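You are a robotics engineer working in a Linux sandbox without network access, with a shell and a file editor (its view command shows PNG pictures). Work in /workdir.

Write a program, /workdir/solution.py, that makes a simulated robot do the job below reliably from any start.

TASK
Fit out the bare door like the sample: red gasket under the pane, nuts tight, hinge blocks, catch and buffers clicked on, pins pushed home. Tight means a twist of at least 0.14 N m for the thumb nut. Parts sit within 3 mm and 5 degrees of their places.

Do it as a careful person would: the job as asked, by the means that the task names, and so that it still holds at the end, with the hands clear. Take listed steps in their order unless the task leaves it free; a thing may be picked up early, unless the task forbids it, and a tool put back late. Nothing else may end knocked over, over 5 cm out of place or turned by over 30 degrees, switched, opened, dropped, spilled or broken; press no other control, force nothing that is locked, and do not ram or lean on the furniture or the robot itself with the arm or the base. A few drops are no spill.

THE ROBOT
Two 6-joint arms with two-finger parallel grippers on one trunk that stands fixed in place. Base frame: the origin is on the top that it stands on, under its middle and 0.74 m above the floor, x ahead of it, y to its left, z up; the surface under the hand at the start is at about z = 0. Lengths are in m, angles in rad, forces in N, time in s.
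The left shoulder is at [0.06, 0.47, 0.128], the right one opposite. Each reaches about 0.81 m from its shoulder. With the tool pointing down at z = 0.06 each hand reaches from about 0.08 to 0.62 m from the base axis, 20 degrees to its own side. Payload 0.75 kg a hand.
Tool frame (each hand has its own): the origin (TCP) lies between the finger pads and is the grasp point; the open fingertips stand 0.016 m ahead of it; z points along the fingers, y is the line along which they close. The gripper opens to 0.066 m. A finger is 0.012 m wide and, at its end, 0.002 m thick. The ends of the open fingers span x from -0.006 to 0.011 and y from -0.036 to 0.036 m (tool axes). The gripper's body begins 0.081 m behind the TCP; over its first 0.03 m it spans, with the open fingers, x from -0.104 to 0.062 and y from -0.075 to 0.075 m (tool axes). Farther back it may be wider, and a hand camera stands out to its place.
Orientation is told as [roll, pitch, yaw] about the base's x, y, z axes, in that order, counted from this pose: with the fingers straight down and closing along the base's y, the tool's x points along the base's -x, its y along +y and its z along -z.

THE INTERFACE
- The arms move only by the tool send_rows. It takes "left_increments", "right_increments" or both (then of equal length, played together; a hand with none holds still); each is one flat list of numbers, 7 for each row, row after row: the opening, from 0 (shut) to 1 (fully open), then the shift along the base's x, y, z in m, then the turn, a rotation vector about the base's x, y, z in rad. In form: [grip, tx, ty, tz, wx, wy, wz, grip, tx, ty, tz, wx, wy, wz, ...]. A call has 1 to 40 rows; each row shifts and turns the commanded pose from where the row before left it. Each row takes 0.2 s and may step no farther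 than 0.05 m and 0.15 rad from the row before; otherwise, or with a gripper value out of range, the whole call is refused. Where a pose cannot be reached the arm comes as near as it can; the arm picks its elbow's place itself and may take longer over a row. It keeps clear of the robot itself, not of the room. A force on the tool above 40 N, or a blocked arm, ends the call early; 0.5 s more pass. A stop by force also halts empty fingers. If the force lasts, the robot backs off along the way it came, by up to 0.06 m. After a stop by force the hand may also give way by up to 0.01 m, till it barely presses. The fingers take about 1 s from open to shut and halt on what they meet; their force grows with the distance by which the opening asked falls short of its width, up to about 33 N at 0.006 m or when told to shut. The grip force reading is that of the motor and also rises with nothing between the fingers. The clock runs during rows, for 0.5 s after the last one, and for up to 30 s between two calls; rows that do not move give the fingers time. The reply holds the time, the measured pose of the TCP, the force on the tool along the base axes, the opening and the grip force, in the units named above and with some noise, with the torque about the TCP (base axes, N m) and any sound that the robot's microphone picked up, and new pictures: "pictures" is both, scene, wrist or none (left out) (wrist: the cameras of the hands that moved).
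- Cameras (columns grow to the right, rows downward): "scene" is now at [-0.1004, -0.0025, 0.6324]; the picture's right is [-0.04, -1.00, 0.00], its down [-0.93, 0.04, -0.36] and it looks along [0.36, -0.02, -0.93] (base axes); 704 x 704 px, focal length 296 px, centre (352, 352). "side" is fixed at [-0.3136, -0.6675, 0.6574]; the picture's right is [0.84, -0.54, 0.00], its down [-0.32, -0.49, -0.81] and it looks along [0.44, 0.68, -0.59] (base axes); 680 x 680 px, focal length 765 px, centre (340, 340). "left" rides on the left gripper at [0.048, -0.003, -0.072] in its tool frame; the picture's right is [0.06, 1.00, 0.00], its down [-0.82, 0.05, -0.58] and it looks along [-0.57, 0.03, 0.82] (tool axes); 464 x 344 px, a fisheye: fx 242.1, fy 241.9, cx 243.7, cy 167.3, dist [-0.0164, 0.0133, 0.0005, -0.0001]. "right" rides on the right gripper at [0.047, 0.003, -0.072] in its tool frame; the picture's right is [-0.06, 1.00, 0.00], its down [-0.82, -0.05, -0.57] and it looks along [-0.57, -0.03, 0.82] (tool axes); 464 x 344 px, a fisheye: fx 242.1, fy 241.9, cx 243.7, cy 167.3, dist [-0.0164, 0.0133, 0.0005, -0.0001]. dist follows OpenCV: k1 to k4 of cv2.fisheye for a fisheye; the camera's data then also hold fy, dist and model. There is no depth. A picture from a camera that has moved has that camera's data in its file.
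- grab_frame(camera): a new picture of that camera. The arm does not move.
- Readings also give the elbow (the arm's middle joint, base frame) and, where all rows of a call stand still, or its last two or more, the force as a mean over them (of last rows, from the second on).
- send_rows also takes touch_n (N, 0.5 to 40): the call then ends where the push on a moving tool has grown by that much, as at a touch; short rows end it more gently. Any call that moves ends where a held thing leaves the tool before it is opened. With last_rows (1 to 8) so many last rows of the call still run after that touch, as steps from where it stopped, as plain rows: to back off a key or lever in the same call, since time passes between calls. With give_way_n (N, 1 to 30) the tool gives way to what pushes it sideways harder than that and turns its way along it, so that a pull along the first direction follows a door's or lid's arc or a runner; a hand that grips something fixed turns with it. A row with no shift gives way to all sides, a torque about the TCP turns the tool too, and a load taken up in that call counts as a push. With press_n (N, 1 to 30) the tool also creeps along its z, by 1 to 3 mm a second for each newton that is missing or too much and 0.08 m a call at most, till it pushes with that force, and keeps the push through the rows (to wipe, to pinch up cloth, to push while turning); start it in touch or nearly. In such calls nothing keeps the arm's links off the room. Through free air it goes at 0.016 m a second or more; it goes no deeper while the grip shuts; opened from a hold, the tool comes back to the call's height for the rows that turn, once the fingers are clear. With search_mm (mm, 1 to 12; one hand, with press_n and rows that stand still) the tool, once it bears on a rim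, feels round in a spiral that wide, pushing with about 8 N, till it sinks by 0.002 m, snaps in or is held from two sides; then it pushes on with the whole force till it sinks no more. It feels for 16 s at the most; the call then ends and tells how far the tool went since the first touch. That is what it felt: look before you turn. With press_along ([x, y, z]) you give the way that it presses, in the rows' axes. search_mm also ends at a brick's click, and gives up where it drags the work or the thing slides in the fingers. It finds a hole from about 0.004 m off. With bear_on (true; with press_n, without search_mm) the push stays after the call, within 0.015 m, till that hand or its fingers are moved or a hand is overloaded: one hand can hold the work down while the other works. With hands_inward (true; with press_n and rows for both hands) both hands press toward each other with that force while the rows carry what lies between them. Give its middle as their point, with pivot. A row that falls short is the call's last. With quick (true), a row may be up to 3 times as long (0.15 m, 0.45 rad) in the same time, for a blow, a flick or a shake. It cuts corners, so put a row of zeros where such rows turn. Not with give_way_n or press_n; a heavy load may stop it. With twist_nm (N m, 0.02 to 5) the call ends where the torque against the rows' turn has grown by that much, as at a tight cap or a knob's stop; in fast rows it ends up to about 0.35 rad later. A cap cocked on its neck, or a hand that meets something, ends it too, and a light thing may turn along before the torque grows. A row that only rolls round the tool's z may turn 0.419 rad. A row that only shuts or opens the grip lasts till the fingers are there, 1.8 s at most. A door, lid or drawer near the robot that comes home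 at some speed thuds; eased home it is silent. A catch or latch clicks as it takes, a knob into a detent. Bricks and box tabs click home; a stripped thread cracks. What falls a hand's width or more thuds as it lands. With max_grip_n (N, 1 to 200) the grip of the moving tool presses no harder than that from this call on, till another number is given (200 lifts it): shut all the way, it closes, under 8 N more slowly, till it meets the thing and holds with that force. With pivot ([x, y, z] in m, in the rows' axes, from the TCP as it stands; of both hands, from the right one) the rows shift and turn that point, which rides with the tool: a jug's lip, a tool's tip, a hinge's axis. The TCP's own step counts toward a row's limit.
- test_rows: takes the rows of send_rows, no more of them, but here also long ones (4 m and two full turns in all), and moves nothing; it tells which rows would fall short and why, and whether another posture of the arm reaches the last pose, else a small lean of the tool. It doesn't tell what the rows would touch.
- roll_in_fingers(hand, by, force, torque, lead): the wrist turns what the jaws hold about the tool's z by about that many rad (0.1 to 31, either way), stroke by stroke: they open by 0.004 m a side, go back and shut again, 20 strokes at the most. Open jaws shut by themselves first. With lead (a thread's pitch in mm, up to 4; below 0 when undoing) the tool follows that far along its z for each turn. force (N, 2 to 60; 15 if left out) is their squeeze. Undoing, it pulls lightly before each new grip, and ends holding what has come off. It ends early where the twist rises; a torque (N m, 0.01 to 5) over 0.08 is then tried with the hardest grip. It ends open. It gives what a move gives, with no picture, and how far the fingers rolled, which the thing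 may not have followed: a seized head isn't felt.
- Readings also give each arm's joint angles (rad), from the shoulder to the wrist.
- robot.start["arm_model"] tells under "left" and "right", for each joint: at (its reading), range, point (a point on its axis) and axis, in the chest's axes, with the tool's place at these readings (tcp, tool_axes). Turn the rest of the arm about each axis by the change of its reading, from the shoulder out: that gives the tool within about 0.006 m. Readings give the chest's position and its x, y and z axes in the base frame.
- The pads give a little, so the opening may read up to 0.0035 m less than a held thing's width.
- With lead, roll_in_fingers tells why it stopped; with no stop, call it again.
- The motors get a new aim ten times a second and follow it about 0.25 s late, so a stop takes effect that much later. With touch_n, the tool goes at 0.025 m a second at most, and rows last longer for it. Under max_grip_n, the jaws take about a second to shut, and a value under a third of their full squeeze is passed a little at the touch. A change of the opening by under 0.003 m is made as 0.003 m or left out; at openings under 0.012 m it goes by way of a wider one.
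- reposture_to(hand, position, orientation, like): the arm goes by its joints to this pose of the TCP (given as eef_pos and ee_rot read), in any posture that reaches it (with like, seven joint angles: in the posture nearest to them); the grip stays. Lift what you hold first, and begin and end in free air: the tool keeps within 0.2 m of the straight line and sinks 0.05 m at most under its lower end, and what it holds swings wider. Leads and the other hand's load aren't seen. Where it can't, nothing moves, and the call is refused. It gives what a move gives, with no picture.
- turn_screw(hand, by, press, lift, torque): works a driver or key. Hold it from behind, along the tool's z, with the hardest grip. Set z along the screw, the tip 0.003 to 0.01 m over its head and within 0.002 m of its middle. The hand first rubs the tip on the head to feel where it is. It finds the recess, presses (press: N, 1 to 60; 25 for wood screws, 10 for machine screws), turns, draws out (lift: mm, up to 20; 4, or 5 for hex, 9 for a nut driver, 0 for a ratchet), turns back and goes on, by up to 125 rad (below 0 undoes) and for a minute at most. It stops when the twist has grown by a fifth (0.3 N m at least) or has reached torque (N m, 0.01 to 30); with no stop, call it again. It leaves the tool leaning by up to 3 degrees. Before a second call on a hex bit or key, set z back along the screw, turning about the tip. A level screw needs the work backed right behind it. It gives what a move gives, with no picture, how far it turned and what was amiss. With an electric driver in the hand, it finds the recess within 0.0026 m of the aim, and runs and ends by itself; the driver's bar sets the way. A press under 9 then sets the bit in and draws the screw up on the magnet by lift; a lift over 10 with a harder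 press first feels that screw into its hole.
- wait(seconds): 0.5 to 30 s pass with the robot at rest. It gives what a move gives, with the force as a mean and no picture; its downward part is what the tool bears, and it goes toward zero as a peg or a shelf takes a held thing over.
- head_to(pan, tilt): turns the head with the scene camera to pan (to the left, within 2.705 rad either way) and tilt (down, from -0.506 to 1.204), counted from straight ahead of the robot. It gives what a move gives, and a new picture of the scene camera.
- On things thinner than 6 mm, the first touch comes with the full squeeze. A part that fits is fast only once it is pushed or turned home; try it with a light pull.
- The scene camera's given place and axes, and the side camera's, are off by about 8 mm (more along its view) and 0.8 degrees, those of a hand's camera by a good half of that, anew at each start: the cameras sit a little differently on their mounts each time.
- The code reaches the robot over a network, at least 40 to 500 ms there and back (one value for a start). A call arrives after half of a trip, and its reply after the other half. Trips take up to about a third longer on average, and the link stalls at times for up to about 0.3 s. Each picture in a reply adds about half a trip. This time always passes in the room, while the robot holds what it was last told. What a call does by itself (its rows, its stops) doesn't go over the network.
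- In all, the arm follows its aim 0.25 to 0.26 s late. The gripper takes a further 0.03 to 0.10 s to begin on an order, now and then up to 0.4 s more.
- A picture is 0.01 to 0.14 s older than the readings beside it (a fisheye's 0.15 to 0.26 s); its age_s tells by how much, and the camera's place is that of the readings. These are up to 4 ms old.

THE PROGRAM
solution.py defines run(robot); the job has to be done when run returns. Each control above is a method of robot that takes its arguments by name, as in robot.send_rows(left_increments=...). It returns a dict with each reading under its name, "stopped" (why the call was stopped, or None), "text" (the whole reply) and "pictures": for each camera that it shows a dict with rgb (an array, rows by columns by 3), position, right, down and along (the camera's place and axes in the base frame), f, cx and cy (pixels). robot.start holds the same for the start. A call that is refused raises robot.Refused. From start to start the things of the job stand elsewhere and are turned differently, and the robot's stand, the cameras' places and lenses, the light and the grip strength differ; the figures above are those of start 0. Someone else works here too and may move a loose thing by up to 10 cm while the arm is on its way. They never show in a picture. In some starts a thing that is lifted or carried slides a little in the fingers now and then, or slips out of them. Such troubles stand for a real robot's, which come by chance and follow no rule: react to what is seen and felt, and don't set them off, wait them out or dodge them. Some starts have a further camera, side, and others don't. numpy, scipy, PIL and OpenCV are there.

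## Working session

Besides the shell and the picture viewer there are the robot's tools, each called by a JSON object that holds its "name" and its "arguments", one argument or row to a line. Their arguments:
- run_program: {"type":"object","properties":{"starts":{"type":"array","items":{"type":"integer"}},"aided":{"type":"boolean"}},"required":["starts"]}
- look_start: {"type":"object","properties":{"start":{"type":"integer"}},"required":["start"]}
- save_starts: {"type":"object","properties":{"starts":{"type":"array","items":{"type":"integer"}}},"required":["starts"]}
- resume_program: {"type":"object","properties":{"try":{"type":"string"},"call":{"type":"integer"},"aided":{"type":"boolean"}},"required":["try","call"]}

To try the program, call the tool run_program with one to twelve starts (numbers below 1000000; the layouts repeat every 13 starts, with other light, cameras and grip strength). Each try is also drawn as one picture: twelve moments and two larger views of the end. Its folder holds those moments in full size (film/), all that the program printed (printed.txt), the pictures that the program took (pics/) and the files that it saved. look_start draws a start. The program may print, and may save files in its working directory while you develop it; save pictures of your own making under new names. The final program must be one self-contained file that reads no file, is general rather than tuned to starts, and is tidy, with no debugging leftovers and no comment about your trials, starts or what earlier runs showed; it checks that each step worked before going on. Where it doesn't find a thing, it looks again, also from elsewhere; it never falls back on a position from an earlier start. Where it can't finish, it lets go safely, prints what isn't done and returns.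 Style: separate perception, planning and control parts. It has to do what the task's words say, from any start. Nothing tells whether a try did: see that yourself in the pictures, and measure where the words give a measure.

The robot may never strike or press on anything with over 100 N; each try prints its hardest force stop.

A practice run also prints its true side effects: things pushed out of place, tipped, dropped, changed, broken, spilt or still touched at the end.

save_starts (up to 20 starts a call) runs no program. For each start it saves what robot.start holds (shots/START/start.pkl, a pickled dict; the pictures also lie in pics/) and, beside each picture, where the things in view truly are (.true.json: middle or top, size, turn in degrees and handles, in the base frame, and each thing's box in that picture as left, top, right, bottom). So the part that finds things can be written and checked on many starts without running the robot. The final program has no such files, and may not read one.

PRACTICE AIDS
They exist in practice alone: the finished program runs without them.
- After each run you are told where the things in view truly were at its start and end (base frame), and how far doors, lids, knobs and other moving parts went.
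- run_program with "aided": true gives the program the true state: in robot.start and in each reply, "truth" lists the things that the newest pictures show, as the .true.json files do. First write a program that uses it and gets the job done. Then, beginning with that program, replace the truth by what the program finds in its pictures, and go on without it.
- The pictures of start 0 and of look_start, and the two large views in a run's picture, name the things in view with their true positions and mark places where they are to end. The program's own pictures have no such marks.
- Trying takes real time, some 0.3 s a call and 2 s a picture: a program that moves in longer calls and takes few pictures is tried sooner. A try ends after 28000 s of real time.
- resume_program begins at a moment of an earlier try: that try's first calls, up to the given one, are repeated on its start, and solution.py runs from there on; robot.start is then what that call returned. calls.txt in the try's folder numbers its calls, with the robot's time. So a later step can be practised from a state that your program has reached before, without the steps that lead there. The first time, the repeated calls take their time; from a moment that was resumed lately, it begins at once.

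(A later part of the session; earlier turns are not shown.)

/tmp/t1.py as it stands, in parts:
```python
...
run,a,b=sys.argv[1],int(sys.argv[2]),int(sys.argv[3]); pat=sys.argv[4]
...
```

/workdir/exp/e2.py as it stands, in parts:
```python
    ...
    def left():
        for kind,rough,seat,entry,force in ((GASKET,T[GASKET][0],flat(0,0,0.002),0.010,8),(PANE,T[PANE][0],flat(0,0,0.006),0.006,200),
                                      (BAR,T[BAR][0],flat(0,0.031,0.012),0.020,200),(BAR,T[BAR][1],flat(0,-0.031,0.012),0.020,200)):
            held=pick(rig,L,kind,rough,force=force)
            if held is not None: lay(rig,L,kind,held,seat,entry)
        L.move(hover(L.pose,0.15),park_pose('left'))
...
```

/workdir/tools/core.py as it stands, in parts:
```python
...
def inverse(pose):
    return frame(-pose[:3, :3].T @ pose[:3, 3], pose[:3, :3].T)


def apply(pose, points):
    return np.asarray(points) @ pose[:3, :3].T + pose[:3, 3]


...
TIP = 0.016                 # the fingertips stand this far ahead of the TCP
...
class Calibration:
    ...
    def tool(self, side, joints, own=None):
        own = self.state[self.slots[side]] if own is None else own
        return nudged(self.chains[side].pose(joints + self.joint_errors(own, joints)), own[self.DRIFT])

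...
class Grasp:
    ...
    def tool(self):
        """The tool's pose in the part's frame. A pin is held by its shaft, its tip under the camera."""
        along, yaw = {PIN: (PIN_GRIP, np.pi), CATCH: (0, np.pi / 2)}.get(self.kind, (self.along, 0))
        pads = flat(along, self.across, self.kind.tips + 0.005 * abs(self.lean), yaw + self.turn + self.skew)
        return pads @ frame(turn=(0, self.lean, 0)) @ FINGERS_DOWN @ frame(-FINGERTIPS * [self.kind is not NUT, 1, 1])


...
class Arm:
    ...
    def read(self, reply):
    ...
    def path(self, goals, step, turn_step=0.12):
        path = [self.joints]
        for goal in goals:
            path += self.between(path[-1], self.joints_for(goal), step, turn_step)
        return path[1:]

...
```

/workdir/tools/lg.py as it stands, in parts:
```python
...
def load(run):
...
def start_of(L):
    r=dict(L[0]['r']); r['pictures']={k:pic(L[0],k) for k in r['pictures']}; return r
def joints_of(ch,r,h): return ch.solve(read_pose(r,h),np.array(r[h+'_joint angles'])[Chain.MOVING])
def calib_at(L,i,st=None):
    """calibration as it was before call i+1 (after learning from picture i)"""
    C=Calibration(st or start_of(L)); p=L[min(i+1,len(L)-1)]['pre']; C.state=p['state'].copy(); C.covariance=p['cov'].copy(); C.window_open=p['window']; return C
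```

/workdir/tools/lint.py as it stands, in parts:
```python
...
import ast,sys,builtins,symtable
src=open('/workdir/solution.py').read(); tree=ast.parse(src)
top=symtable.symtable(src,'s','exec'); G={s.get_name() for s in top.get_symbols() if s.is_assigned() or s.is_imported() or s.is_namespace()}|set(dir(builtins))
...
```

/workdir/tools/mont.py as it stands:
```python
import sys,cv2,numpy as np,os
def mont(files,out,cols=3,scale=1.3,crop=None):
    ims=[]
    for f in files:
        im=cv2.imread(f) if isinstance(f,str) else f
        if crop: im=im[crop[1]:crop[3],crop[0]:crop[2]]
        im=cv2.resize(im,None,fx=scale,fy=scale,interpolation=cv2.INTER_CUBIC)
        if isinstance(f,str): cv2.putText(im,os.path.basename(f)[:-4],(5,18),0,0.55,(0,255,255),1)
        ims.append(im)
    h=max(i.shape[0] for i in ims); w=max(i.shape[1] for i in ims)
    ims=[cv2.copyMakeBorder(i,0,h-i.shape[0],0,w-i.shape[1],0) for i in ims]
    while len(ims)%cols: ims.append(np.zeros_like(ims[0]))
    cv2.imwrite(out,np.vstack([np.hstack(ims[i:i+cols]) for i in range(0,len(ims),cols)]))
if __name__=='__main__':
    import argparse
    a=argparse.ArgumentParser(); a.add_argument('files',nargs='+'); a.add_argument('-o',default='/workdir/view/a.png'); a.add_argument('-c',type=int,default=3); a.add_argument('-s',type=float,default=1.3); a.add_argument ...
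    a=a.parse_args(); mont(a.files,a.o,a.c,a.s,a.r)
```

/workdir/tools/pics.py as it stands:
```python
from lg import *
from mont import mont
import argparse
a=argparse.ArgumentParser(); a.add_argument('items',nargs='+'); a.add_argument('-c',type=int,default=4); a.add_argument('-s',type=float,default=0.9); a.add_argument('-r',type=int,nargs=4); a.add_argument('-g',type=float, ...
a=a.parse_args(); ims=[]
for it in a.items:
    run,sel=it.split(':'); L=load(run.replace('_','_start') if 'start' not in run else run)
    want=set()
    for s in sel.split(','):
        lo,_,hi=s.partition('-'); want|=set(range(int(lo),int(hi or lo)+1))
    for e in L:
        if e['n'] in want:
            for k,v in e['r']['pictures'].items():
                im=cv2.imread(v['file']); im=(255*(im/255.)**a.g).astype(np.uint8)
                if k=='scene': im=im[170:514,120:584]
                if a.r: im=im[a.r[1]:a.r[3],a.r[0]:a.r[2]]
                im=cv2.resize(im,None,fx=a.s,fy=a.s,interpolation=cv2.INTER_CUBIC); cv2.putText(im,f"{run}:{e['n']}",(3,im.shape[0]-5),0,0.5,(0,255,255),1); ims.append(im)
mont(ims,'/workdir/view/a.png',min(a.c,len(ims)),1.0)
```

```bash
cd /workdir && cat /tmp/t1.py; ./py /tmp/t1.py 021_75 270 304 "bare housing door"; ./py - <<'EOF'
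import sys; sys.path.insert(0,'/workdir/tools')
from lg import *
L=load('021_start75')
for e in L:
    if 276<=e['n']<=302:
        r=e['r']; a=e.get('a') or e.get('args') or {}
        print(e['n'],e.get('name'),[ (k,len(v)//7) if 'incr' in k else (k,v) for k,v in a.items()], 'L',np.array(r['left_eef_pos'])*1e3,np.array(r['left_contact_force']),r['left_grip_width'],'R',np.array(r['right_eef_pos'])*1e3,np.array(r['right_contact_force']), list(r['pictures']))
print(L[280].keys())
EOF
```

```text
import sys; sys.path.insert(0,'/workdir/tools')
from lg import *
run,a,b=sys.argv[1],int(sys.argv[2]),int(sys.argv[3]); pat=sys.argv[4]
L=load(run.replace('_','_start'))
for e in L:
    if a<=e['n']<=b:
        kw={k:(len(v)//7 if 'incr' in k else v) for k,v in e.get('kw',{}).items()}
        t=[(x['name'],np.round(np.array(x['centre'])*1e3).astype(int).tolist(),x['yaw'],x.get('tilt')) for x in (e['r'].get('truth') or []) if any(p in x['name'] for p in pat.split(','))]
        print(e['n'],e['name'],kw,list(e['r']['pictures']),t, e['r'].get('stopped') or '')
270 send_rows {'right_increments': 10, 'press_n': 11, 'press_along': [-0.369119887822788, -0.9293817882946127, 0.0]} [] [('bare housing door', [180, 48, 16], -112.0, 0)] 
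271 send_rows {'right_increments': 8, 'press_n': 1, 'press_along': [-0.369119887822788, -0.9293817882946127, 0.0]} [] [('bare housing door', [180, 48, 16], -112.0, 0)] 
272 send_rows {'right_increments': 3, 'pictures': 'wrist'} ['right'] [('bare housing door', [180, 48, 16], -112.0, 0)] 
273 send_rows {'right_increments': 1} [] [('bare housing door', [180, 48, 16], -112.0, 0)] 
274 send_rows {'right_increments': 3} [] [('bare housing door', [180, 48, 16], -112.0, 0)] 
275 send_rows {'right_increments': 2} [] [('bare housing door', [180, 48, 16], -112.0, 0)] 
276 send_rows {'right_increments': 3} [] [('bare housing door', [180, 48, 16], -112.0, 0)] 
277 send_rows {'right_increments': 3} [] [('bare housing door', [180, 48, 16], -112.0, 0)] 
278 send_rows {'right_increments': 10, 'press_n': 9, 'press_along': [-0.3676943604996011, -0.9299466959222927, 0.0]} [] [('bare housing door', [180, 48, 16], -112.0, 0)] 
279 send_rows {'right_increments': 10, 'press_n': 13, 'press_along': [-0.3676943604996011, -0.9299466959222927, 0.0]} [] [('bare housing door', [180, 48, 16], -112.0, 0)] 
280 send_rows {'right_increments': 8, 'press_n': 1, 'press_along': [-0.3676943604996011, -0.9299466959222927, 0.0]} [] [('bare housing door', [180, 48, 16], -112.0, 0)] 
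281 send_rows {'right_increments': 4} [] [('bare housing door', [180, 48, 16], -112.0, 0)] 
282 send_rows {'left_increments': 8, 'press_n': 1, 'press_along': [-0.0, -0.0, -1.0]} [] [('bare housing door', [180, 49, 16], -111.0, 0)] 
283 send_rows {'left_increments': 5} [] [('bare housing door', [173, 58, 25], -107.0, 7)] 
284 test_rows {'left_increments': 2} [] [('bare housing door', [173, 58, 25], -107.0, 7)] 
285 send_rows {'left_increments': 40} [] [('bare housing door', [153, 92, 61], -95.0, 21)] stopped in row 9 (left hand): the force on the tool passed its limit at 44 N (the readings are from after the stop); the commanded pose is now the measured one
286 send_rows {'right_increments': 3} [] [('bare housing door', [153, 91, 61], -95.0, 20)] 
287 send_rows {'right_increments': 4} [] [('bare housing door', [153, 91, 61], -93.0, 19)] 
288 test_rows {'left_increments': 9} [] [('bare housing door', [153, 91, 61], -93.0, 19)] 
289 send_rows {'left_increments': 8, 'pictures': 'wrist'} ['left'] [('bare housing door', [173, 53, 27], -110.0, 5)] 
290 send_rows {'left_increments': 3} [] [('bare housing door', [173, 51, 21], -111.0, 2)] 
291 send_rows {'left_increments': 12, 'press_n': 18, 'press_along': [-0.0, -0.0, -1.0], 'bear_on': True} [] [('bare housing door', [172, 48, 16], -112.0, 0)] 
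292 send_rows {'right_increments': 3} [] [('bare housing door', [172, 48, 16], -112.0, 0)] 
293 send_rows {'right_increments': 2} [] [('bare housing door', [172, 48, 16], -112.0, 0)] 
294 send_rows {'right_increments': 2} [] [('bare housing door', [172, 48, 16], -112.0, 0)] 
295 send_rows {'right_increments': 10, 'press_n': 9, 'press_along': [-0.3676943604996011, -0.9299466959222927, 0.0]} [] [('bare housing door', [172, 46, 16], -112.0, 0)] 
296 send_rows {'right_increments': 8, 'press_n': 1, 'press_along': [-0.3676943604996011, -0.9299466959222927, 0.0]} [] [('bare housing door', [171, 46, 16], -112.0, 0)] 
297 send_rows {'right_increments': 4} [] [('bare housing door', [171, 46, 16], -112.0, 0)] 
298 send_rows {'left_increments': 8, 'press_n': 1, 'press_along': [-0.0, -0.0, -1.0]} [] [('bare housing door', [171, 47, 16], -111.0, 0)] 
299 send_rows {'left_increments': 5} [] [('bare housing door', [166, 55, 29], -109.0, 9)] 
300 test_rows {'left_increments': 2} [] [('bare housing door', [166, 55, 29], -109.0, 9)] 
301 send_rows {'left_increments': 40} [] [('bare housing door', [199, 263, 27], -78.0, 5)] 
302 send_rows {'left_increments': 7} [] [('bare housing door', [199, 263, 27], -78.0, 5)] 
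303 send_rows {'right_increments': 5, 'pictures': 'wrist'} ['right'] [('bare housing door', [199, 263, 27], -78.0, 5)] 
304 send_rows {'right_increments': 14, 'pictures': 'wrist'} ['right'] [('bare housing door', [199, 263, 27], -78.0, 5)] 
276 send_rows [] L [ 267.3  127.3   42.8] [-2.7  5.4 20.8] 0.0 R [210.9 -13.4  55.5] [ 0.0  1.5  1.4] []
277 send_rows [] L [ 267.3  127.3   42.8] [-3.5  6.2 21.9] 0.0 R [210.5 -15.4  47.9] [-1.5 -4.2  1.0] []
278 send_rows [] L [ 267.3  127.2   42.8] [-3.4  4.5 21.4] 0.0 R [205.0 -29.4  44.9] [ 3.3  9.9  1.9] []
279 send_rows [] L [ 267.0  127.3   42.8] [-3.2  3.4 19.7] 0.0 R [202.3 -37.3  45.9] [ 6.3 20.1 -5.0] []
280 send_rows [] L [ 267.0  127.2   42.8] [-3.3  4.3 21.5] 0.0 R [202.0 -36.7  47.1] [ 0.9  6.7 -2.0] []
281 send_rows [] L [ 267.0  127.2   42.8] [-2.9  4.9 20.3] 0.0 R [202.2 -36.8  69.9] [-0.6 -0.4 -3.7] []
282 send_rows [] L [ 265.7  130.6   43.4] [ 4.3 -4.9  5.2] 0.0 R [202.1 -36.5  70.8] [ 0.0  0.8 -3.1] []
283 send_rows [] L [ 252.2  145.5   60.6] [ 1.6 -6.7 -7.7] 0.0 R [202.2 -36.3  71.3] [-1.0  0.7 -2.3] []Traceback (most recent call last):
  File "<stdin>", line 7, in <module>
KeyError: 'left_eef_pos'
```

```bash
cd /workdir && ./py tools/pics.py 021_75:260,263,272,289 -s 1.2 -c 2; ls runs/021_start75/film; cat runs/021_start75/calls.txt | sed -n '255,266p'
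```

```text
00_0s.png
01_20s.png
02_48s.png
03_95s.png
04_120s.png
05_154s.png
06_195s.png
07_248s.png
08_310s.png
09_435s.png
10_546s.png
11_628s.png
255 448.7 s test_rows
256 453.7 s send_rows
257 455.4 s send_rows
258 456.0 s test_rows
259 464.6 s send_rows
260 466.7 s send_rows
261 468.0 s send_rows
262 470.9 s send_rows
263 472.1 s send_rows
264 473.2 s send_rows
265 474.4 s send_rows
266 475.3 s send_rows
```

View /workdir/view/a.png

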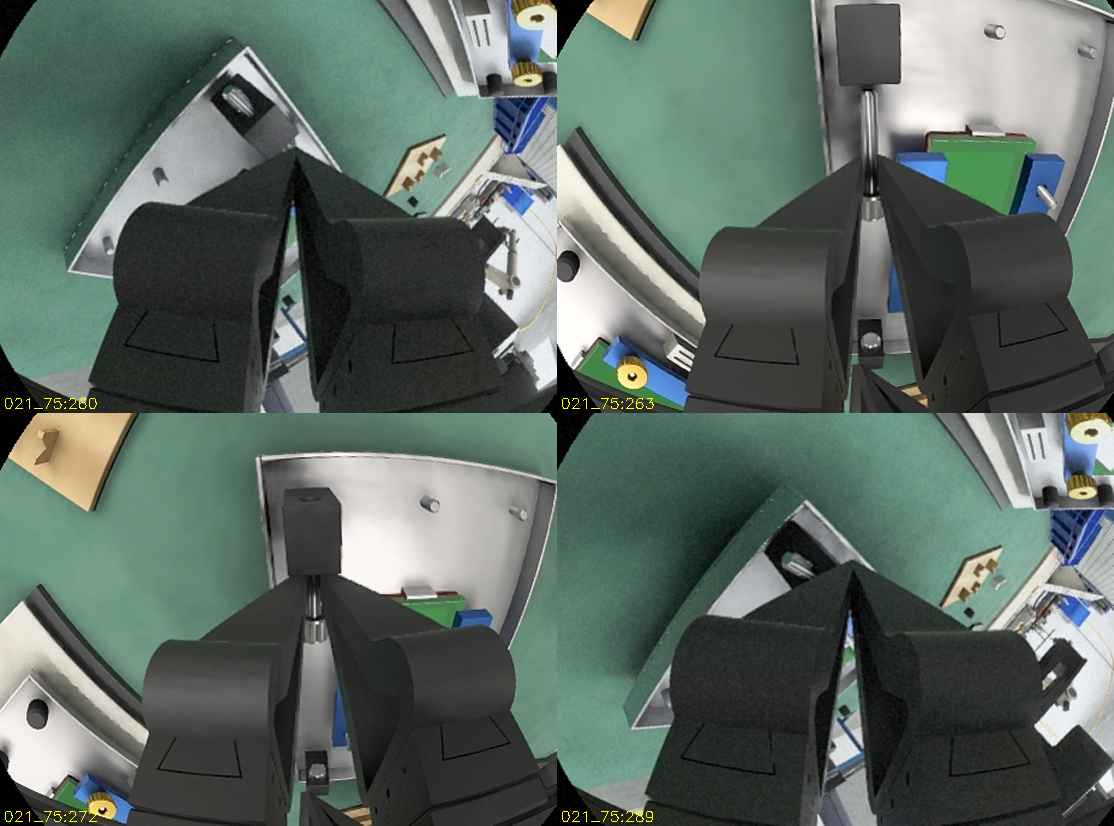

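```bash
cd /workdir && cat > /tmp/h1.py <<'EOF'
import sys; sys.path.insert(0,'/workdir/tools')
from lg import *
import glob
for d in sorted(glob.glob('/workdir/runs/0%s_start*'%sys.argv[1])):
    run=d.split('/')[-1]; L=load(run); st=start_of(L)
    for i,e in enumerate(L):
        kw=e.get('kw',{})
        if kw.get('bear_on'):
            side='left' if 'left_increments' in kw else 'right'
            C=calib_at(L,i,st); ch=C.chains[side]
            def tipof(k):
                T=inverse(C.door)@C.tool(side,joints_of(ch,L[k]['r'],side)); return apply(T,(0.003,0,TIP))*1e3,T
            a,_=tipof(i-1); b,T=tipof(i)
            # find release
            j=next((k for k in range(i+1,len(L)) if side+'_increments' in L[k].get('kw',{}) and L[k]['name']=='send_rows'),None)
            if j is None: continue
            c,_=tipof(j-1); dd,_=tipof(j); 
            s=np.sign(b[0])
            f=lambda p:'(%5.1f %5.1f %5.1f)'%(s*p[0]-98,p[1]-52,p[2]-35)
            print(run[1:3],run[9:],e['n'],side[0],'before',f(a),'pressed',f(b),'end',f(c),'relaxed',f(dd),'z',np.round(T[:3,2]*[s,1,1],2)*100,'y',np.round(T[:3,1]*[s,1,1],2)*100,'F',np.array(e['r'][side+'_contact_force']),'lift F',np.array(L[j+1]['r'].get(side+'_contact_force',[0])))
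EOF
./py /tmp/h1.py 21 | cut -c1-250
```

```text
21 42 227 r before (  1.9  -0.9  10.4) pressed ( -2.4   1.2   2.0) end ( -5.7   1.7   2.1) relaxed ( -0.7   1.4   2.1) z [-58.0  31.0 -75.0] y [ 44.0 -66.0 -61.0] F [-4.0 -8.5 19.9] lift F [ 0.5  4.9 -2.2]
21 42 299 l before (  3.8   0.7   2.8) pressed (  1.7   1.7  -0.1) end ( -1.9   3.5  -0.2) relaxed (  1.9   1.1   0.3) z [-65.0   1.0 -76.0] y [ 75.0 -14.0 -64.0] F [-5.5  7.7 19.9] lift F [-1.1 -1.6 -3.4]
21 43 212 r before (  5.1  -0.3   6.2) pressed (  1.4   0.7   1.9) end ( -2.4   1.2   1.9) relaxed (  1.9  -0.1   2.0) z [-57.0  30.0 -76.0] y [ 42.0 -69.0 -59.0] F [ -4.8 -10.0  20.4] lift F [ 0.4  4.2 -2.7]
21 43 276 l before (  3.1   0.5   7.5) pressed (  0.4   2.5  -0.1) end ( -3.7   3.5  -0.0) relaxed (  1.3   1.4   0.3) z [-65.0   1.0 -76.0] y [ 76.0 -11.0 -64.0] F [-4.5 10.3 21.9] lift F [-0.7  0.1 -2.5]
21 45 240 r before (  4.7   1.3   4.8) pressed ( -1.5   0.5  -0.3) end ( -6.9   0.7  -0.2) relaxed (  1.6   2.1  -0.3) z [-58.0 -31.0 -75.0] y [-42.0 -68.0  60.0] F [-4.0 -8.4 19.1] lift F [ 1.9  4.2 -2.9]
21 45 307 l before (  3.3  -1.0   1.7) pressed ( -0.5   3.2   0.6) end ( -2.4   4.2   0.7) relaxed (  2.7   0.9   1.1) z [-58.0  31.0 -75.0] y [ 73.0 -21.0 -65.0] F [-5.4  7.9 19.9] lift F [ 2.3 -2.3 -3.2]
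21 46 271 r before (  2.1  -0.1   3.9) pressed ( -1.4   3.4   3.4) end ( -8.3   4.9   3.5) relaxed ( -2.3   1.1   3.5) z [-37.0  54.0 -75.0] y [-91.0 -37.0  18.0] F [-3.7 -7.3 18.5] lift F [ 2.0  4.5 -2.5]
21 46 317 l before (  3.8  -0.4   6.2) pressed ( -2.6   0.6   2.7) end ( -9.6   1.1   2.7) relaxed ( -1.6  -0.1   2.6) z [-66.0   1.0 -75.0] y [ 54.0  70.0 -47.0] F [-5.9 14.5 21.5] lift F [ 0.7 -1.1 -1.8]
21 65 213 r before (  4.3  -0.4   3.2) pressed (  3.6  -0.0   2.7) end ( -3.0   0.4   2.6) relaxed (  4.0  -0.4   0.9) z [-57.0 -30.0 -76.0] y [-24.0 -83.0  51.0] F [-5.0 -9.5 19.9] lift F [ 0.3  0.2 -2.5]
21 65 255 l before (  4.7   0.4   7.0) pressed (  1.3   3.3   0.9) end ( -1.5   4.6   0.7) relaxed (  2.3   3.0   1.0) z [-65.0   1.0 -76.0] y [ 68.0  45.0 -58.0] F [-3.8  7.5 18.8] lift F [ 3.6 -4.8 -1.6]
21 65 317 l before (  4.0   0.2   7.7) pressed (  1.0   2.4   0.5) end ( -2.4   3.5   0.5) relaxed (  1.3   2.0   0.6) z [-65.0   0.0 -76.0] y [ 68.0  43.0 -59.0] F [-3.6  8.5 19.7] lift F [ 3.3 -3.9 -2.5]
21 67 215 r before (  4.5  -0.7   3.9) pressed (  3.6   1.1   2.9) end (  0.3   3.1   2.6) relaxed (  2.6   1.5   2.9) z [-65.0   1.0 -76.0] y [ 51.0 -75.0 -43.0] F [-3.8 -8.4 17.9] lift F [ 0.2  0.0 -2.8]
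21 67 258 l before (  2.0  -0.0   5.7) pressed ( -0.1  -0.5   0.5) end ( -4.9   0.5   0.6) relaxed (  0.7   0.7   0.6) z [-57.0 -30.0 -76.0] y [ 45.0  66.0 -60.0] F [-3.0 12.9 22.8] lift F [ 0.5 -1.4 -3.6]
21 67 322 l before (  2.4   0.1   7.9) pressed ( -0.5   1.2   0.3) end ( -7.6   1.1  -0.1) relaxed ( -1.7   0.0   0.2) z [-57.0  31.0 -76.0] y [-77.0  12.0  63.0] F [-5.0 10.1 21.5] lift F [ 0.8 -0.1 -3.8]
21 67 357 l before (  4.0   1.8   5.3) pressed (  1.2   1.3  -0.2) end ( -3.4   1.5  -0.2) relaxed (  1.7   0.8  -0.0) z [-57.0 -30.0 -76.0] y [ 77.0  13.0 -63.0] F [-2.0  8.8 19.8] lift F [ 0.4 -1.3 -2.7]
21 70 324 r before (  4.4  -0.1   6.2) pressed ( -0.1   0.7  -0.1) end ( -3.8   1.1  -0.2) relaxed (  2.2   1.0   0.2) z [-57.0 -31.0 -76.0] y [-77.0 -11.0  63.0] F [-2.4 -6.3 19.1] lift F [-0.3  0.1 -4.7]
21 70 368 l before (  3.4  -1.0   5.4) pressed ( -1.1   1.8   1.9) end ( -2.6   2.7   2.0) relaxed (  2.0   0.5   2.1) z [-65.0   1.0 -76.0] y [ 49.0  76.0 -42.0] F [-2.8  6.4 19.7] lift F [ 2.7 -3.9 -1.8]
21 70 428 l before (  2.6  -1.8   4.2) pressed ( -1.3   0.6   1.9) end ( -4.1   1.3   1.9) relaxed (  1.1  -0.8   2.1) z [-66.0   0.0 -76.0] y [ 49.0  76.0 -43.0] F [-2.8  6.2 19.6] lift F [ 2.4 -4.5 -2.1]
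21 73 215 r before (  5.0  -0.5   2.6) pressed ( -0.1   0.3   1.6) end ( -5.8  -0.2   1.5) relaxed (  1.2   1.2   1.4) z [-58.0  31.0 -76.0] y [ 34.0 -75.0 -56.0] F [-2.3 -6.1 18.5] lift F [ 0.5  0.8 -3.1]
21 73 273 l before (  3.9   0.6   9.8) pressed (  1.5   6.2   3.1) end (  0.1   7.2   3.3) relaxed (  3.2   2.9   3.2) z [-56.0  33.0 -76.0] y [ 76.0  57.0 -32.0] F [-3.5  5.2 19.4] lift F [ 3.0 -3.8 -2.3]
21 73 333 l before (  4.1   0.9  10.2) pressed (  1.2   6.4   3.0) end ( -2.2   7.6   3.4) relaxed (  1.9   2.9   3.3) z [-57.0  33.0 -76.0] y [ 76.0  56.0 -32.0] F [-3.3  5.5 19.6] lift F [ 4.2 -2.9 -2.3]
21 74 282 r before (  3.2   1.0   7.8) pressed (  0.1   3.1   0.0) end ( -4.2   3.7  -0.0) relaxed (  0.8   1.7   0.5) z [-65.0   1.0 -76.0] y [-75.0  13.0  65.0] F [-3.9 -7.7 18.9] lift F [ 3.0  4.6 -2.1]
21 74 326 l before (  3.0  -0.4   3.4) pressed ( -2.9   0.7   1.9) end (-10.4   0.9   1.8) relaxed ( -2.1  -0.5   2.1) z [-66.0   1.0 -76.0] y [-47.0  78.0  42.0] F [-5.6 12.6 22.8] lift F [-0.4 -0.7 -2.9]
21 75 217 r before (  3.1  -1.3   7.3) pressed ( -0.8  -1.0   1.3) end ( -5.3  -1.8   1.2) relaxed (  1.1   0.2   1.7) z [-58.0  30.0 -76.0] y [ 25.0 -83.0 -51.0] F [-3.6 -6.2 18.9] lift F [ 1.4  5.3 -2.0]
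21 75 262 l before (  3.2   1.0   5.8) pressed (  2.3  11.1  -1.4) end (  1.1  11.6  -1.6) relaxed (  3.9   8.4  -1.4) z [-57.0  34.0 -75.0] y [-41.0  67.0  62.0] F [-4.8  7.2 20.3] lift F [ 1.6 -6.7 -7.7]
21 75 291 l before (  4.5   1.6   7.0) pressed (  0.9   5.4  -1.6) end ( -2.0   6.0  -1.6) relaxed (  0.5   2.4  -1.5) z [-56.0  33.0 -76.0] y [-42.0  67.0  61.0] F [-2.9 13.5 16.1] lift F [ 3.4 -7.0 -8.4]
21 76 220 r before (  2.4   0.1   7.6) pressed ( -0.4   2.6   2.8) end ( -2.1   3.9   2.8) relaxed (  0.7   1.9   2.9) z [-65.0   1.0 -76.0] y [ 51.0 -73.0 -45.0] F [-2.5 -7.7 18.7] lift F [ 3.4  4.1 -1.4]
21 76 265 l before (  4.8  -0.2   5.1) pressed ( -0.0   1.3  -0.0) end ( -6.6   0.0  -0.0) relaxed (  1.1  -0.6   0.4) z [-58.0  30.0 -76.0] y [-77.0  10.0  63.0] F [-5.5 10.8 22.1] lift F [ 0.7 -1.6 -3.4]
```

```bash
cd /workdir && cat > solution.py <<'EOF'
import numpy as np
from scipy.spatial.transform import Rotation
def run(robot):
    s = robot.start
    def door(r):
        return [(np.round(np.array(x['centre'])*1e3).tolist(), x['yaw'], x.get('tilt')) for x in r.get('truth', []) if 'bare' in x['name']]
    def show(tag, r):
        print(tag, np.array(r['left_eef_pos'])*1e3, r['left_contact_force'], r['left_ft_torque'], r['left_grip_width'], r['left_grip_force'], door(r), r.get('stopped'))
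    show('start', s)
    R = Rotation.from_euler('xyz', s['left_ee_rot']).as_matrix() @ np.diag([-1., 1, -1])
    z = R[:, 2]
    r = robot.send_rows(left_increments=[0.0, 0, 0, 0, 0, 0, 0], pictures='both'); show('still', r)
    r = robot.send_rows(left_increments=[0.18, 0, 0, 0, 0, 0, 0], pictures='wrist'); show('open', r)
    step = -0.005 * z + [0, 0, 0.0025]
    for k in range(4):
        r = robot.send_rows(left_increments=[0.18, *map(float, step), 0, 0, 0], pictures='wrist'); show('lift', r)
EOF
```

```text
(no output)
```

{"name": "resume_program", "arguments": {
  "try": "runs/021_start75",
  "call": 282,
  "aided": true
}}

```text
start 75: the program ran to its end; ended at 510 s after 6 calls; force stops 0; side effects: door hinge is still touched; picture: runs/022_start75/film.png
truly, at the start (base frame, m): bare housing door middle [0.184, 0.044, 0.016], turned -115.0 degrees; window gasket middle [0.205, 0.355, 0.018], turned -83.0 degrees; laser window pane middle [0.288, 0.366, 0.019], turned -83.0 degrees; glazing bar middle [-0.008, 0.319, 0.004], turned -92.0 degrees; glazing bar middle [0.083, 0.285, 0.004], turned -50.0 degrees; hinge pin middle [0.246, -0.182, 0.02], turned 123.0 degrees; hinge pin middle [0.286, -0.173, 0.02], turned 111.0 degrees; thumb nut middle [0.038, -0.145, 0.007], turned -95.0 degrees; thumb nut middle [0.006, -0.191, 0.007], turned -92.0 degrees; thumb nut middle [0.055, -0.247, 0.007], turned -55.0 degrees; thumb nut middle [0.029, -0.291, 0.007], turned -106.0 degrees; hinge block middle [0.177, -0.163, 0.016], turned -85.0 degrees; hinge block middle [0.163, -0.227, 0.016], turned -112.0 degrees; magnetic catch middle [0.275, -0.313, 0.009], turned -65.0 degrees; rubber buffer middle [-0.004, -0.121, 0.009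], turned -57.0 degrees; rubber buffer middle [0.116, -0.158, 0.009], turned -114.0 degrees
truly, at the end (base frame, m): bare housing door middle [0.173, 0.061, 0.019], turned -104.0 degrees; window gasket middle [0.174, 0.06, 0.007], turned -104.0 degrees; laser window pane middle [0.174, 0.06, 0.012], turned -104.0 degrees; glazing bar middle [0.144, 0.067, 0.017], turned -104.0 degrees; glazing bar middle [0.203, 0.053, 0.02], turned -104.0 degrees; hinge pin middle [0.2, -0.048, 0.03], turned -14.0 degrees; hinge pin middle [0.247, 0.144, 0.031], turned -14.0 degrees; thumb nut middle [0.038, -0.145, 0.007], turned -95.0 degrees; thumb nut middle [0.006, -0.191, 0.007], turned -92.0 degrees; thumb nut middle [0.055, -0.247, 0.007], turned -55.0 degrees; thumb nut middle [0.029, -0.291, 0.007], turned -106.0 degrees; hinge block middle [0.2, -0.047, 0.023], turned -104.0 degrees; hinge block middle [0.247, 0.143, 0.023], turned 76.0 degrees; magnetic catch middle [0.275, -0.313, 0.009], turned -65.0 degrees; rubber buffer middle [-0.004, -0.121, 0.009], turned -57.0 degrees; rubber buffer middle [0.116, -0.158, 0.009], turned -114.0 degrees
start [265.7 130.3  43.5] [4.0, -4.4, 5.5] [-0.13, -0.03, 0.04] 0.0 19.7 [([180.0, 49.0, 16.0], -111.0, 0)] None
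still [265.7 130.3  43.5] [4.2, -6.2, 4.5] [-0.1, -0.05, 0.05] 0.0 20.2 [([180.0, 49.0, 16.0], -111.0, 0)] None
open [268.  127.5  47.2] [1.7, -5.2, 0.4] [-0.14, 0.01, 0.11] 0.0109 0.0 [([180.0, 49.0, 16.0], -110.0, 0)] None
lift [265.2 132.3  47.3] [6.0, -9.0, -0.4] [0.09, -0.11, 0.35] 0.0106 0.0 [([179.0, 52.0, 16.0], -108.0, 0)] None
lift [260.6 139.3  47.8] [3.4, -8.1, -2.8] [-0.05, -0.1, 0.3] 0.0113 0.1 [([177.0, 56.0, 16.0], -106.0, 0)] None
lift [257.2 143.8  47.9] [3.1, -6.0, -5.8] [-0.03, -0.12, 0.24] 0.012 0.1 [([175.0, 59.0, 16.0], -105.0, 0)] None
lift [254. 147.  53.] [1.6, -4.9, -8.9] [0.01, -0.05, 0.18] 0.0125 1.0 [([173.0, 61.0, 19.0], -104.0, 2)] None
```

```bash
cd /workdir; ls runs/022_start75/pics runs/022_start75/film; ./py - <<'EOF'
import cv2,glob,numpy as np
fs=sorted(glob.glob('/workdir/runs/022_start75/pics/*left.png'))
ims=[cv2.resize((255*(cv2.imread(f)/255.)**0.55).astype(np.uint8)[40:220,130:330],None,fx=3,fy=3,interpolation=cv2.INTER_CUBIC) for f in (fs[0],fs[-5],fs[-3],fs[-1])]
cv2.imwrite('/workdir/view/a.png',np.vstack([np.hstack(ims[:2]),np.hstack(ims[2:])]))
EOF
```

```text
runs/022_start75/film:
00_0s.png
01_28s.png
02_56s.png
03_88s.png
04_114s.png
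05_145s.png
06_174s.png
07_222s.png
08_278s.png
09_345s.png
10_435s.png
11_510s.png

runs/022_start75/pics:
325_left.json
325_left.png
325_scene.json
325_scene.png
326_left.json
326_left.png
327_left.json
327_left.png
328_left.json
328_left.png
329_left.json
329_left.png
330_left.json
330_left.png
```

View /workdir/view/a.png

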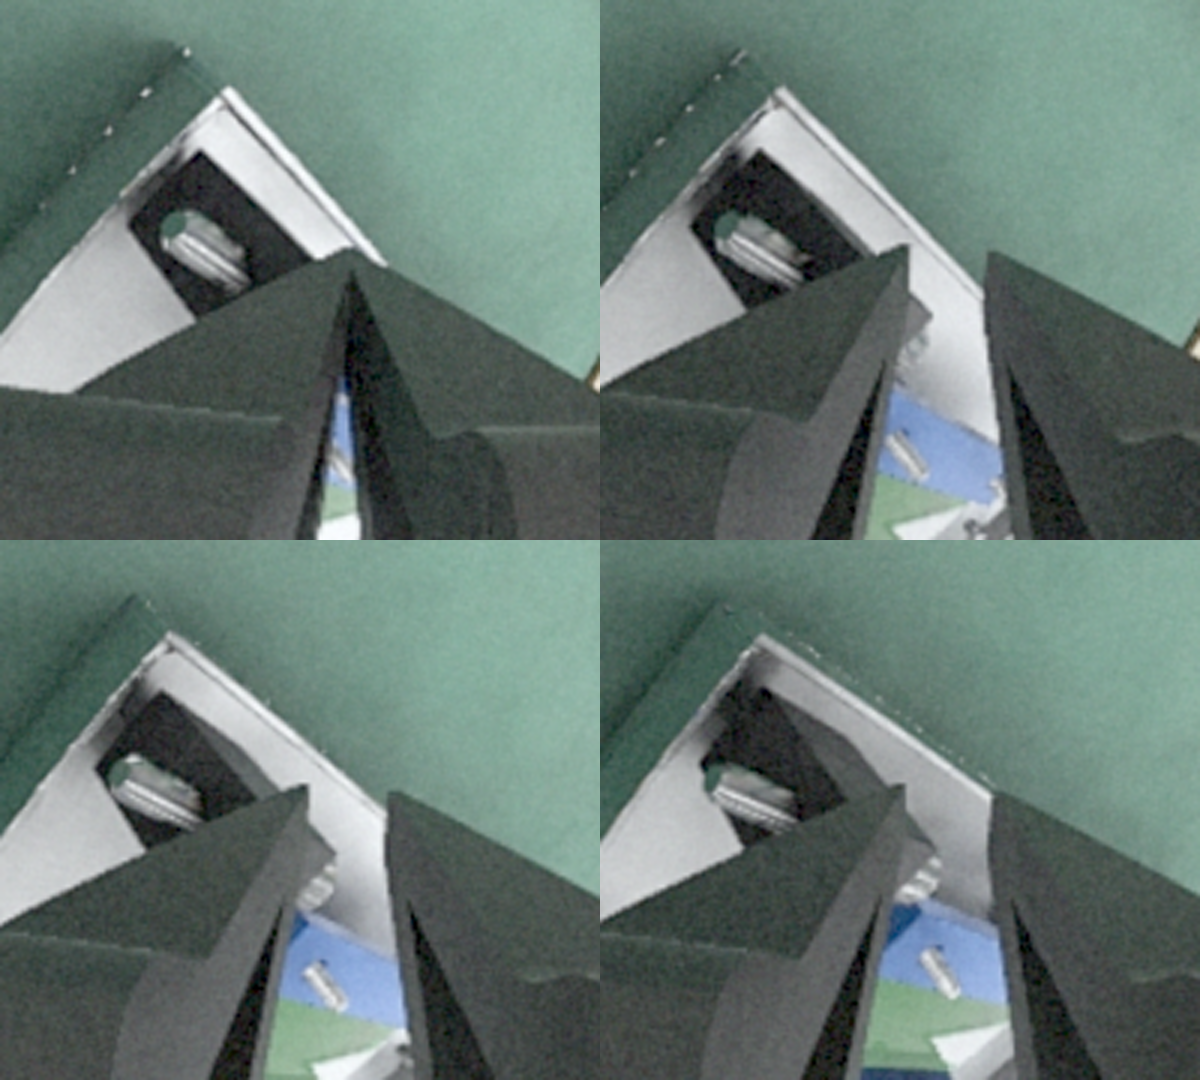

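```bash
cd /workdir && cat > /tmp/rel.py <<'EOF'
import numpy as np
from scipy.spatial.transform import Rotation
def run(robot):
    s = robot.start
    def door(r):
        return [(np.round(np.array(x['centre'])*1e3).tolist(), x['yaw'], x.get('tilt')) for x in r.get('truth', []) if 'bare' in x['name']]
    def show(tag, r):
        print(tag, np.array(r['left_eef_pos'])*1e3, r['left_contact_force'], r['left_ft_torque'], r['left_grip_width'], door(r), r.get('stopped'))
    show('start', s)
    R = Rotation.from_euler('xyz', s['left_ee_rot']).as_matrix() @ np.diag([-1., 1, -1])
    x, y, z = R.T
    UP = np.array([0, 0, 1.])
    fwd = z * [1, 1, 0]; fwd /= np.linalg.norm(fwd)
    def go(tag, shift, turn=(0, 0, 0), n=1, **kw):
        r = robot.send_rows(left_increments=[0.0, *map(float, shift), *map(float, turn)] * n, pictures='wrist', **kw); show(tag, r)
    #BODY
EOF
cat > /tmp/mk.py <<'EOF'
import sys
open('/workdir/solution.py','w').write(open('/tmp/rel.py').read().replace('#BODY',sys.argv[1].replace(';;','\n    ')))
EOF
python3 /tmp/mk.py "go('fwd', 0.004*fwd+0.002*UP, n=2);;go('fwd', 0.004*fwd+0.002*UP, n=2);;go('up', 0.005*UP, n=2);;go('up', 0.005*UP, n=2);;go('up', 0.005*UP, n=2)"
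```

```text
(no output)
```

{"name": "resume_program", "arguments": {
  "try": "runs/021_start75",
  "call": 282,
  "aided": true
}}

```text
start 75: the program ran to its end; ended at 509 s after 5 calls; force stops 0; side effects: door hinge is still touched; picture: runs/023_start75/film.png
truly, at the start (base frame, m): bare housing door middle [0.184, 0.044, 0.016], turned -115.0 degrees; window gasket middle [0.205, 0.355, 0.018], turned -83.0 degrees; laser window pane middle [0.288, 0.366, 0.019], turned -83.0 degrees; glazing bar middle [-0.008, 0.319, 0.004], turned -92.0 degrees; glazing bar middle [0.083, 0.285, 0.004], turned -50.0 degrees; hinge pin middle [0.246, -0.182, 0.02], turned 123.0 degrees; hinge pin middle [0.286, -0.173, 0.02], turned 111.0 degrees; thumb nut middle [0.038, -0.145, 0.007], turned -95.0 degrees; thumb nut middle [0.006, -0.191, 0.007], turned -92.0 degrees; thumb nut middle [0.055, -0.247, 0.007], turned -55.0 degrees; thumb nut middle [0.029, -0.291, 0.007], turned -106.0 degrees; hinge block middle [0.177, -0.163, 0.016], turned -85.0 degrees; hinge block middle [0.163, -0.227, 0.016], turned -112.0 degrees; magnetic catch middle [0.275, -0.313, 0.009], turned -65.0 degrees; rubber buffer middle [-0.004, -0.121, 0.009], turned -57.0 degrees; rubber buffer middle [0.116, -0.158, 0.009], turned -114.0 degrees
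truly, at the end (base frame, m): bare housing door middle [0.178, 0.049, 0.023], turned -111.0 degrees; window gasket middle [0.179, 0.049, 0.011], turned -111.0 degrees; laser window pane middle [0.178, 0.049, 0.016], turned -111.0 degrees; glazing bar middle [0.149, 0.059, 0.021], turned -111.0 degrees; glazing bar middle [0.206, 0.037, 0.025], turned -111.0 degrees; hinge pin middle [0.191, -0.062, 0.034], turned -16.0 degrees; hinge pin middle [0.26, 0.123, 0.039], turned -22.0 degrees; thumb nut middle [0.038, -0.145, 0.007], turned -95.0 degrees; thumb nut middle [0.006, -0.191, 0.007], turned -92.0 degrees; thumb nut middle [0.055, -0.247, 0.007], turned -55.0 degrees; thumb nut middle [0.029, -0.291, 0.007], turned -106.0 degrees; hinge block middle [0.192, -0.061, 0.027], turned -111.0 degrees; hinge block middle [0.26, 0.122, 0.031], turned 69.0 degrees; magnetic catch middle [0.275, -0.313, 0.009], turned -65.0 degrees; rubber buffer middle [-0.004, -0.121, 0.009], turned -57.0 degrees; rubber buffer middle [0.116, -0.158, 0.009], turned -114.0 degrees
start [265.7 130.3  43.5] [4.0, -4.4, 5.5] [-0.13, -0.03, 0.04] 0.0 [([180.0, 49.0, 16.0], -111.0, 0)] None
fwd [265.9 130.1  43.6] [-3.0, 6.8, 8.1] [-0.03, -0.08, 0.08] 0.0 [([180.0, 49.0, 16.0], -111.0, 0)] None
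fwd [267.2 128.   43.9] [-4.2, 12.4, 8.4] [-0.01, -0.02, -0.04] 0.0 [([180.0, 48.0, 16.0], -111.0, 0)] None
up [267.2 127.8  44.2] [2.0, 1.5, -5.3] [-0.01, -0.13, 0.08] 0.0 [([180.0, 48.0, 16.0], -111.0, 0)] None
up [264.  130.3  49. ] [2.6, 0.8, -9.5] [0.03, -0.09, 0.17] 0.0 [([178.0, 49.0, 18.0], -110.0, 2)] None
up [263.1 128.9  57.7] [1.9, 1.0, -8.7] [0.01, -0.12, 0.14] 0.0 [([178.0, 49.0, 23.0], -111.0, 4)] None
```

```bash
cd /workdir && python3 /tmp/mk.py "ax=np.cross(z,-UP); ax/=np.linalg.norm(ax);;piv=[float(v) for v in 0.016*z];;go('upright', 0.0015*UP, 0.1*ax, n=3, pivot=piv);;go('upright', 0.0015*UP, 0.1*ax, n=2, pivot=piv);;go('up', 0.004*UP, n=2);;go('up', 0.005*UP, n=2);;go('up', 0.005*UP, n=2)"
```

```text
(no output)
```

{"name": "resume_program", "arguments": {
  "try": "runs/021_start75",
  "call": 282,
  "aided": true
}}

```text
start 75: the program ran to its end; ended at 510 s after 5 calls; force stops 0; side effects: none; picture: runs/024_start75/film.png
truly, at the start (base frame, m): bare housing door middle [0.184, 0.044, 0.016], turned -115.0 degrees; window gasket middle [0.205, 0.355, 0.018], turned -83.0 degrees; laser window pane middle [0.288, 0.366, 0.019], turned -83.0 degrees; glazing bar middle [-0.008, 0.319, 0.004], turned -92.0 degrees; glazing bar middle [0.083, 0.285, 0.004], turned -50.0 degrees; hinge pin middle [0.246, -0.182, 0.02], turned 123.0 degrees; hinge pin middle [0.286, -0.173, 0.02], turned 111.0 degrees; thumb nut middle [0.038, -0.145, 0.007], turned -95.0 degrees; thumb nut middle [0.006, -0.191, 0.007], turned -92.0 degrees; thumb nut middle [0.055, -0.247, 0.007], turned -55.0 degrees; thumb nut middle [0.029, -0.291, 0.007], turned -106.0 degrees; hinge block middle [0.177, -0.163, 0.016], turned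 -85.0 degrees; hinge block middle [0.163, -0.227, 0.016], turned -112.0 degrees; magnetic catch middle [0.275, -0.313, 0.009], turned -65.0 degrees; rubber buffer middle [-0.004, -0.121, 0.009], turned -57.0 degrees; rubber buffer middle [0.116, -0.158, 0.009], turned -114.0 degrees
truly, at the end (base frame, m): bare housing door middle [0.18, 0.05, 0.016], turned -110.0 degrees; window gasket middle [0.18, 0.05, 0.004], turned -110.0 degrees; laser window pane middle [0.179, 0.05, 0.009], turned -110.0 degrees; glazing bar middle [0.151, 0.06, 0.016], turned -110.0 degrees; glazing bar middle [0.209, 0.039, 0.016], turned -110.0 degrees; hinge pin middle [0.195, -0.061, 0.026], turned -20.0 degrees; hinge pin middle [0.262, 0.126, 0.026], turned -20.0 degrees; thumb nut middle [0.038, -0.145, 0.007], turned -95.0 degrees; thumb nut middle [0.006, -0.191, 0.007], turned -92.0 degrees; thumb nut middle [0.055, -0.247, 0.007], turned -55.0 degrees; thumb nut middle [0.029, -0.291, 0.007], turned -106.0 degrees; hinge block middle [0.196, -0.06, 0.018], turned -110.0 degrees; hinge block middle [0.261, 0.125, 0.018], turned 70.0 degrees; magnetic catch middle [0.275, -0.313, 0.009], turned -65.0 degrees; rubber buffer middle [-0.004, -0.121, 0.009], turned -57.0 degrees; rubber buffer middle [0.116, -0.158, 0.009], turned -114.0 degrees
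start [265.7 130.3  43.5] [4.0, -4.4, 5.5] [-0.13, -0.03, 0.04] 0.0 [([180.0, 49.0, 16.0], -111.0, 0)] None
upright [267.  129.6  47.7] [1.2, 0.0, 4.8] [-0.09, -0.07, -0.01] 0.0 [([180.0, 50.0, 16.0], -110.0, 0)] None
upright [264.6 130.5  49.4] [-0.9, 2.2, 2.2] [-0.06, -0.01, -0.01] 0.0 [([180.0, 50.0, 16.0], -110.0, 0)] None
up [260.7 132.9  50.1] [-1.3, 2.0, -2.1] [-0.06, 0.0, -0.02] 0.0 [([180.0, 50.0, 16.0], -110.0, 0)] None
up [259.5 134.4  55.8] [-0.1, 0.0, -2.5] [-0.08, 0.01, -0.04] 0.0 [([180.0, 50.0, 16.0], -110.0, 0)] None
up [260.  133.5  65.2] [-0.8, 0.1, -3.5] [-0.08, 0.0, -0.02] 0.0 [([180.0, 50.0, 16.0], -110.0, 0)] None
```

```bash
cd /workdir && ./py - <<'EOF'
import sys; sys.path.insert(0,'/workdir/tools')
from lg import *
L=load('021_start53')
print([(e['n'],list(e['r']['pictures'])) for e in L if 98<e['n']<140 and e['r']['pictures']])
EOF
./py tools/pics.py 021_53:100,104,108,110,113,128-137 -s 0.8 -c 4
```

```text
[(100, ['left']), (104, ['left']), (108, ['left']), (110, ['left']), (112, ['scene']), (114, ['right']), (116, ['right']), (118, ['right']), (120, ['right']), (122, ['right']), (124, ['right']), (127, ['left']), (129, ['left']), (131, ['left']), (133, ['left']), (135, ['left']), (137, ['left']), (139, ['scene'])]
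```

View /workdir/view/a.png

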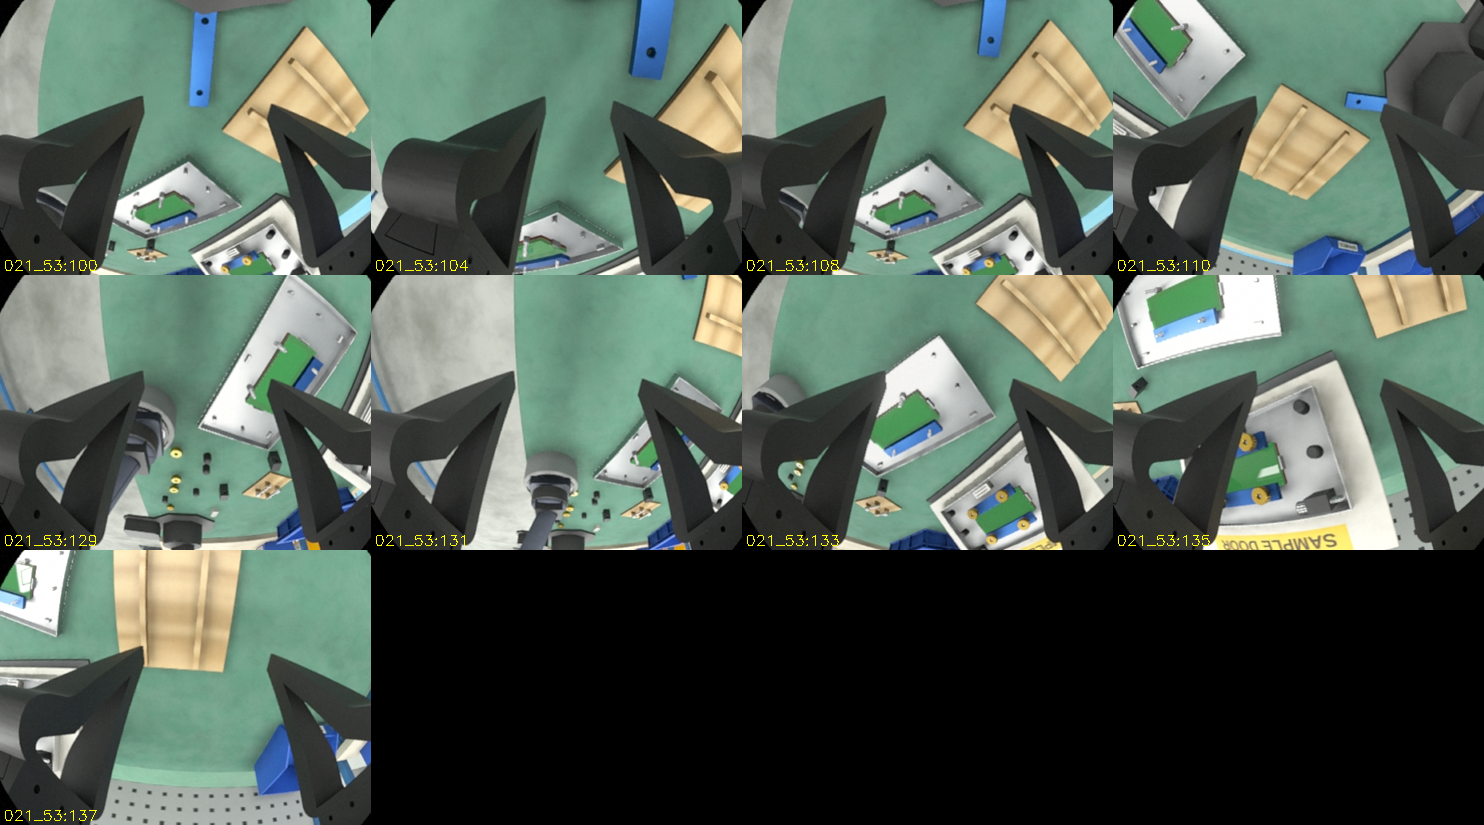

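```bash
cd /workdir && ./py - <<'EOF'
import sys; sys.path.insert(0,'/workdir/tools')
from lg import *
L=load('021_start53')
e=[e for e in L if e['n']==112][0]
im=cv2.imread(e['r']['pictures']['scene']['file'])
a=cv2.resize((255*(im[220:480,20:300]/255.)**0.7).astype(np.uint8),None,fx=2.6,fy=2.6,interpolation=cv2.INTER_CUBIC)
e=[e for e in L if e['n']==110][0]
im=cv2.imread(e['r']['pictures']['left']['file'])
b=cv2.resize((255*(im[0:260,200:464]/255.)**0.7).astype(np.uint8),None,fx=2.6,fy=2.6,interpolation=cv2.INTER_CUBIC)
cv2.imwrite('/workdir/view/a.png',np.hstack([a,b]))
EOF
```

```text
(no output)
```

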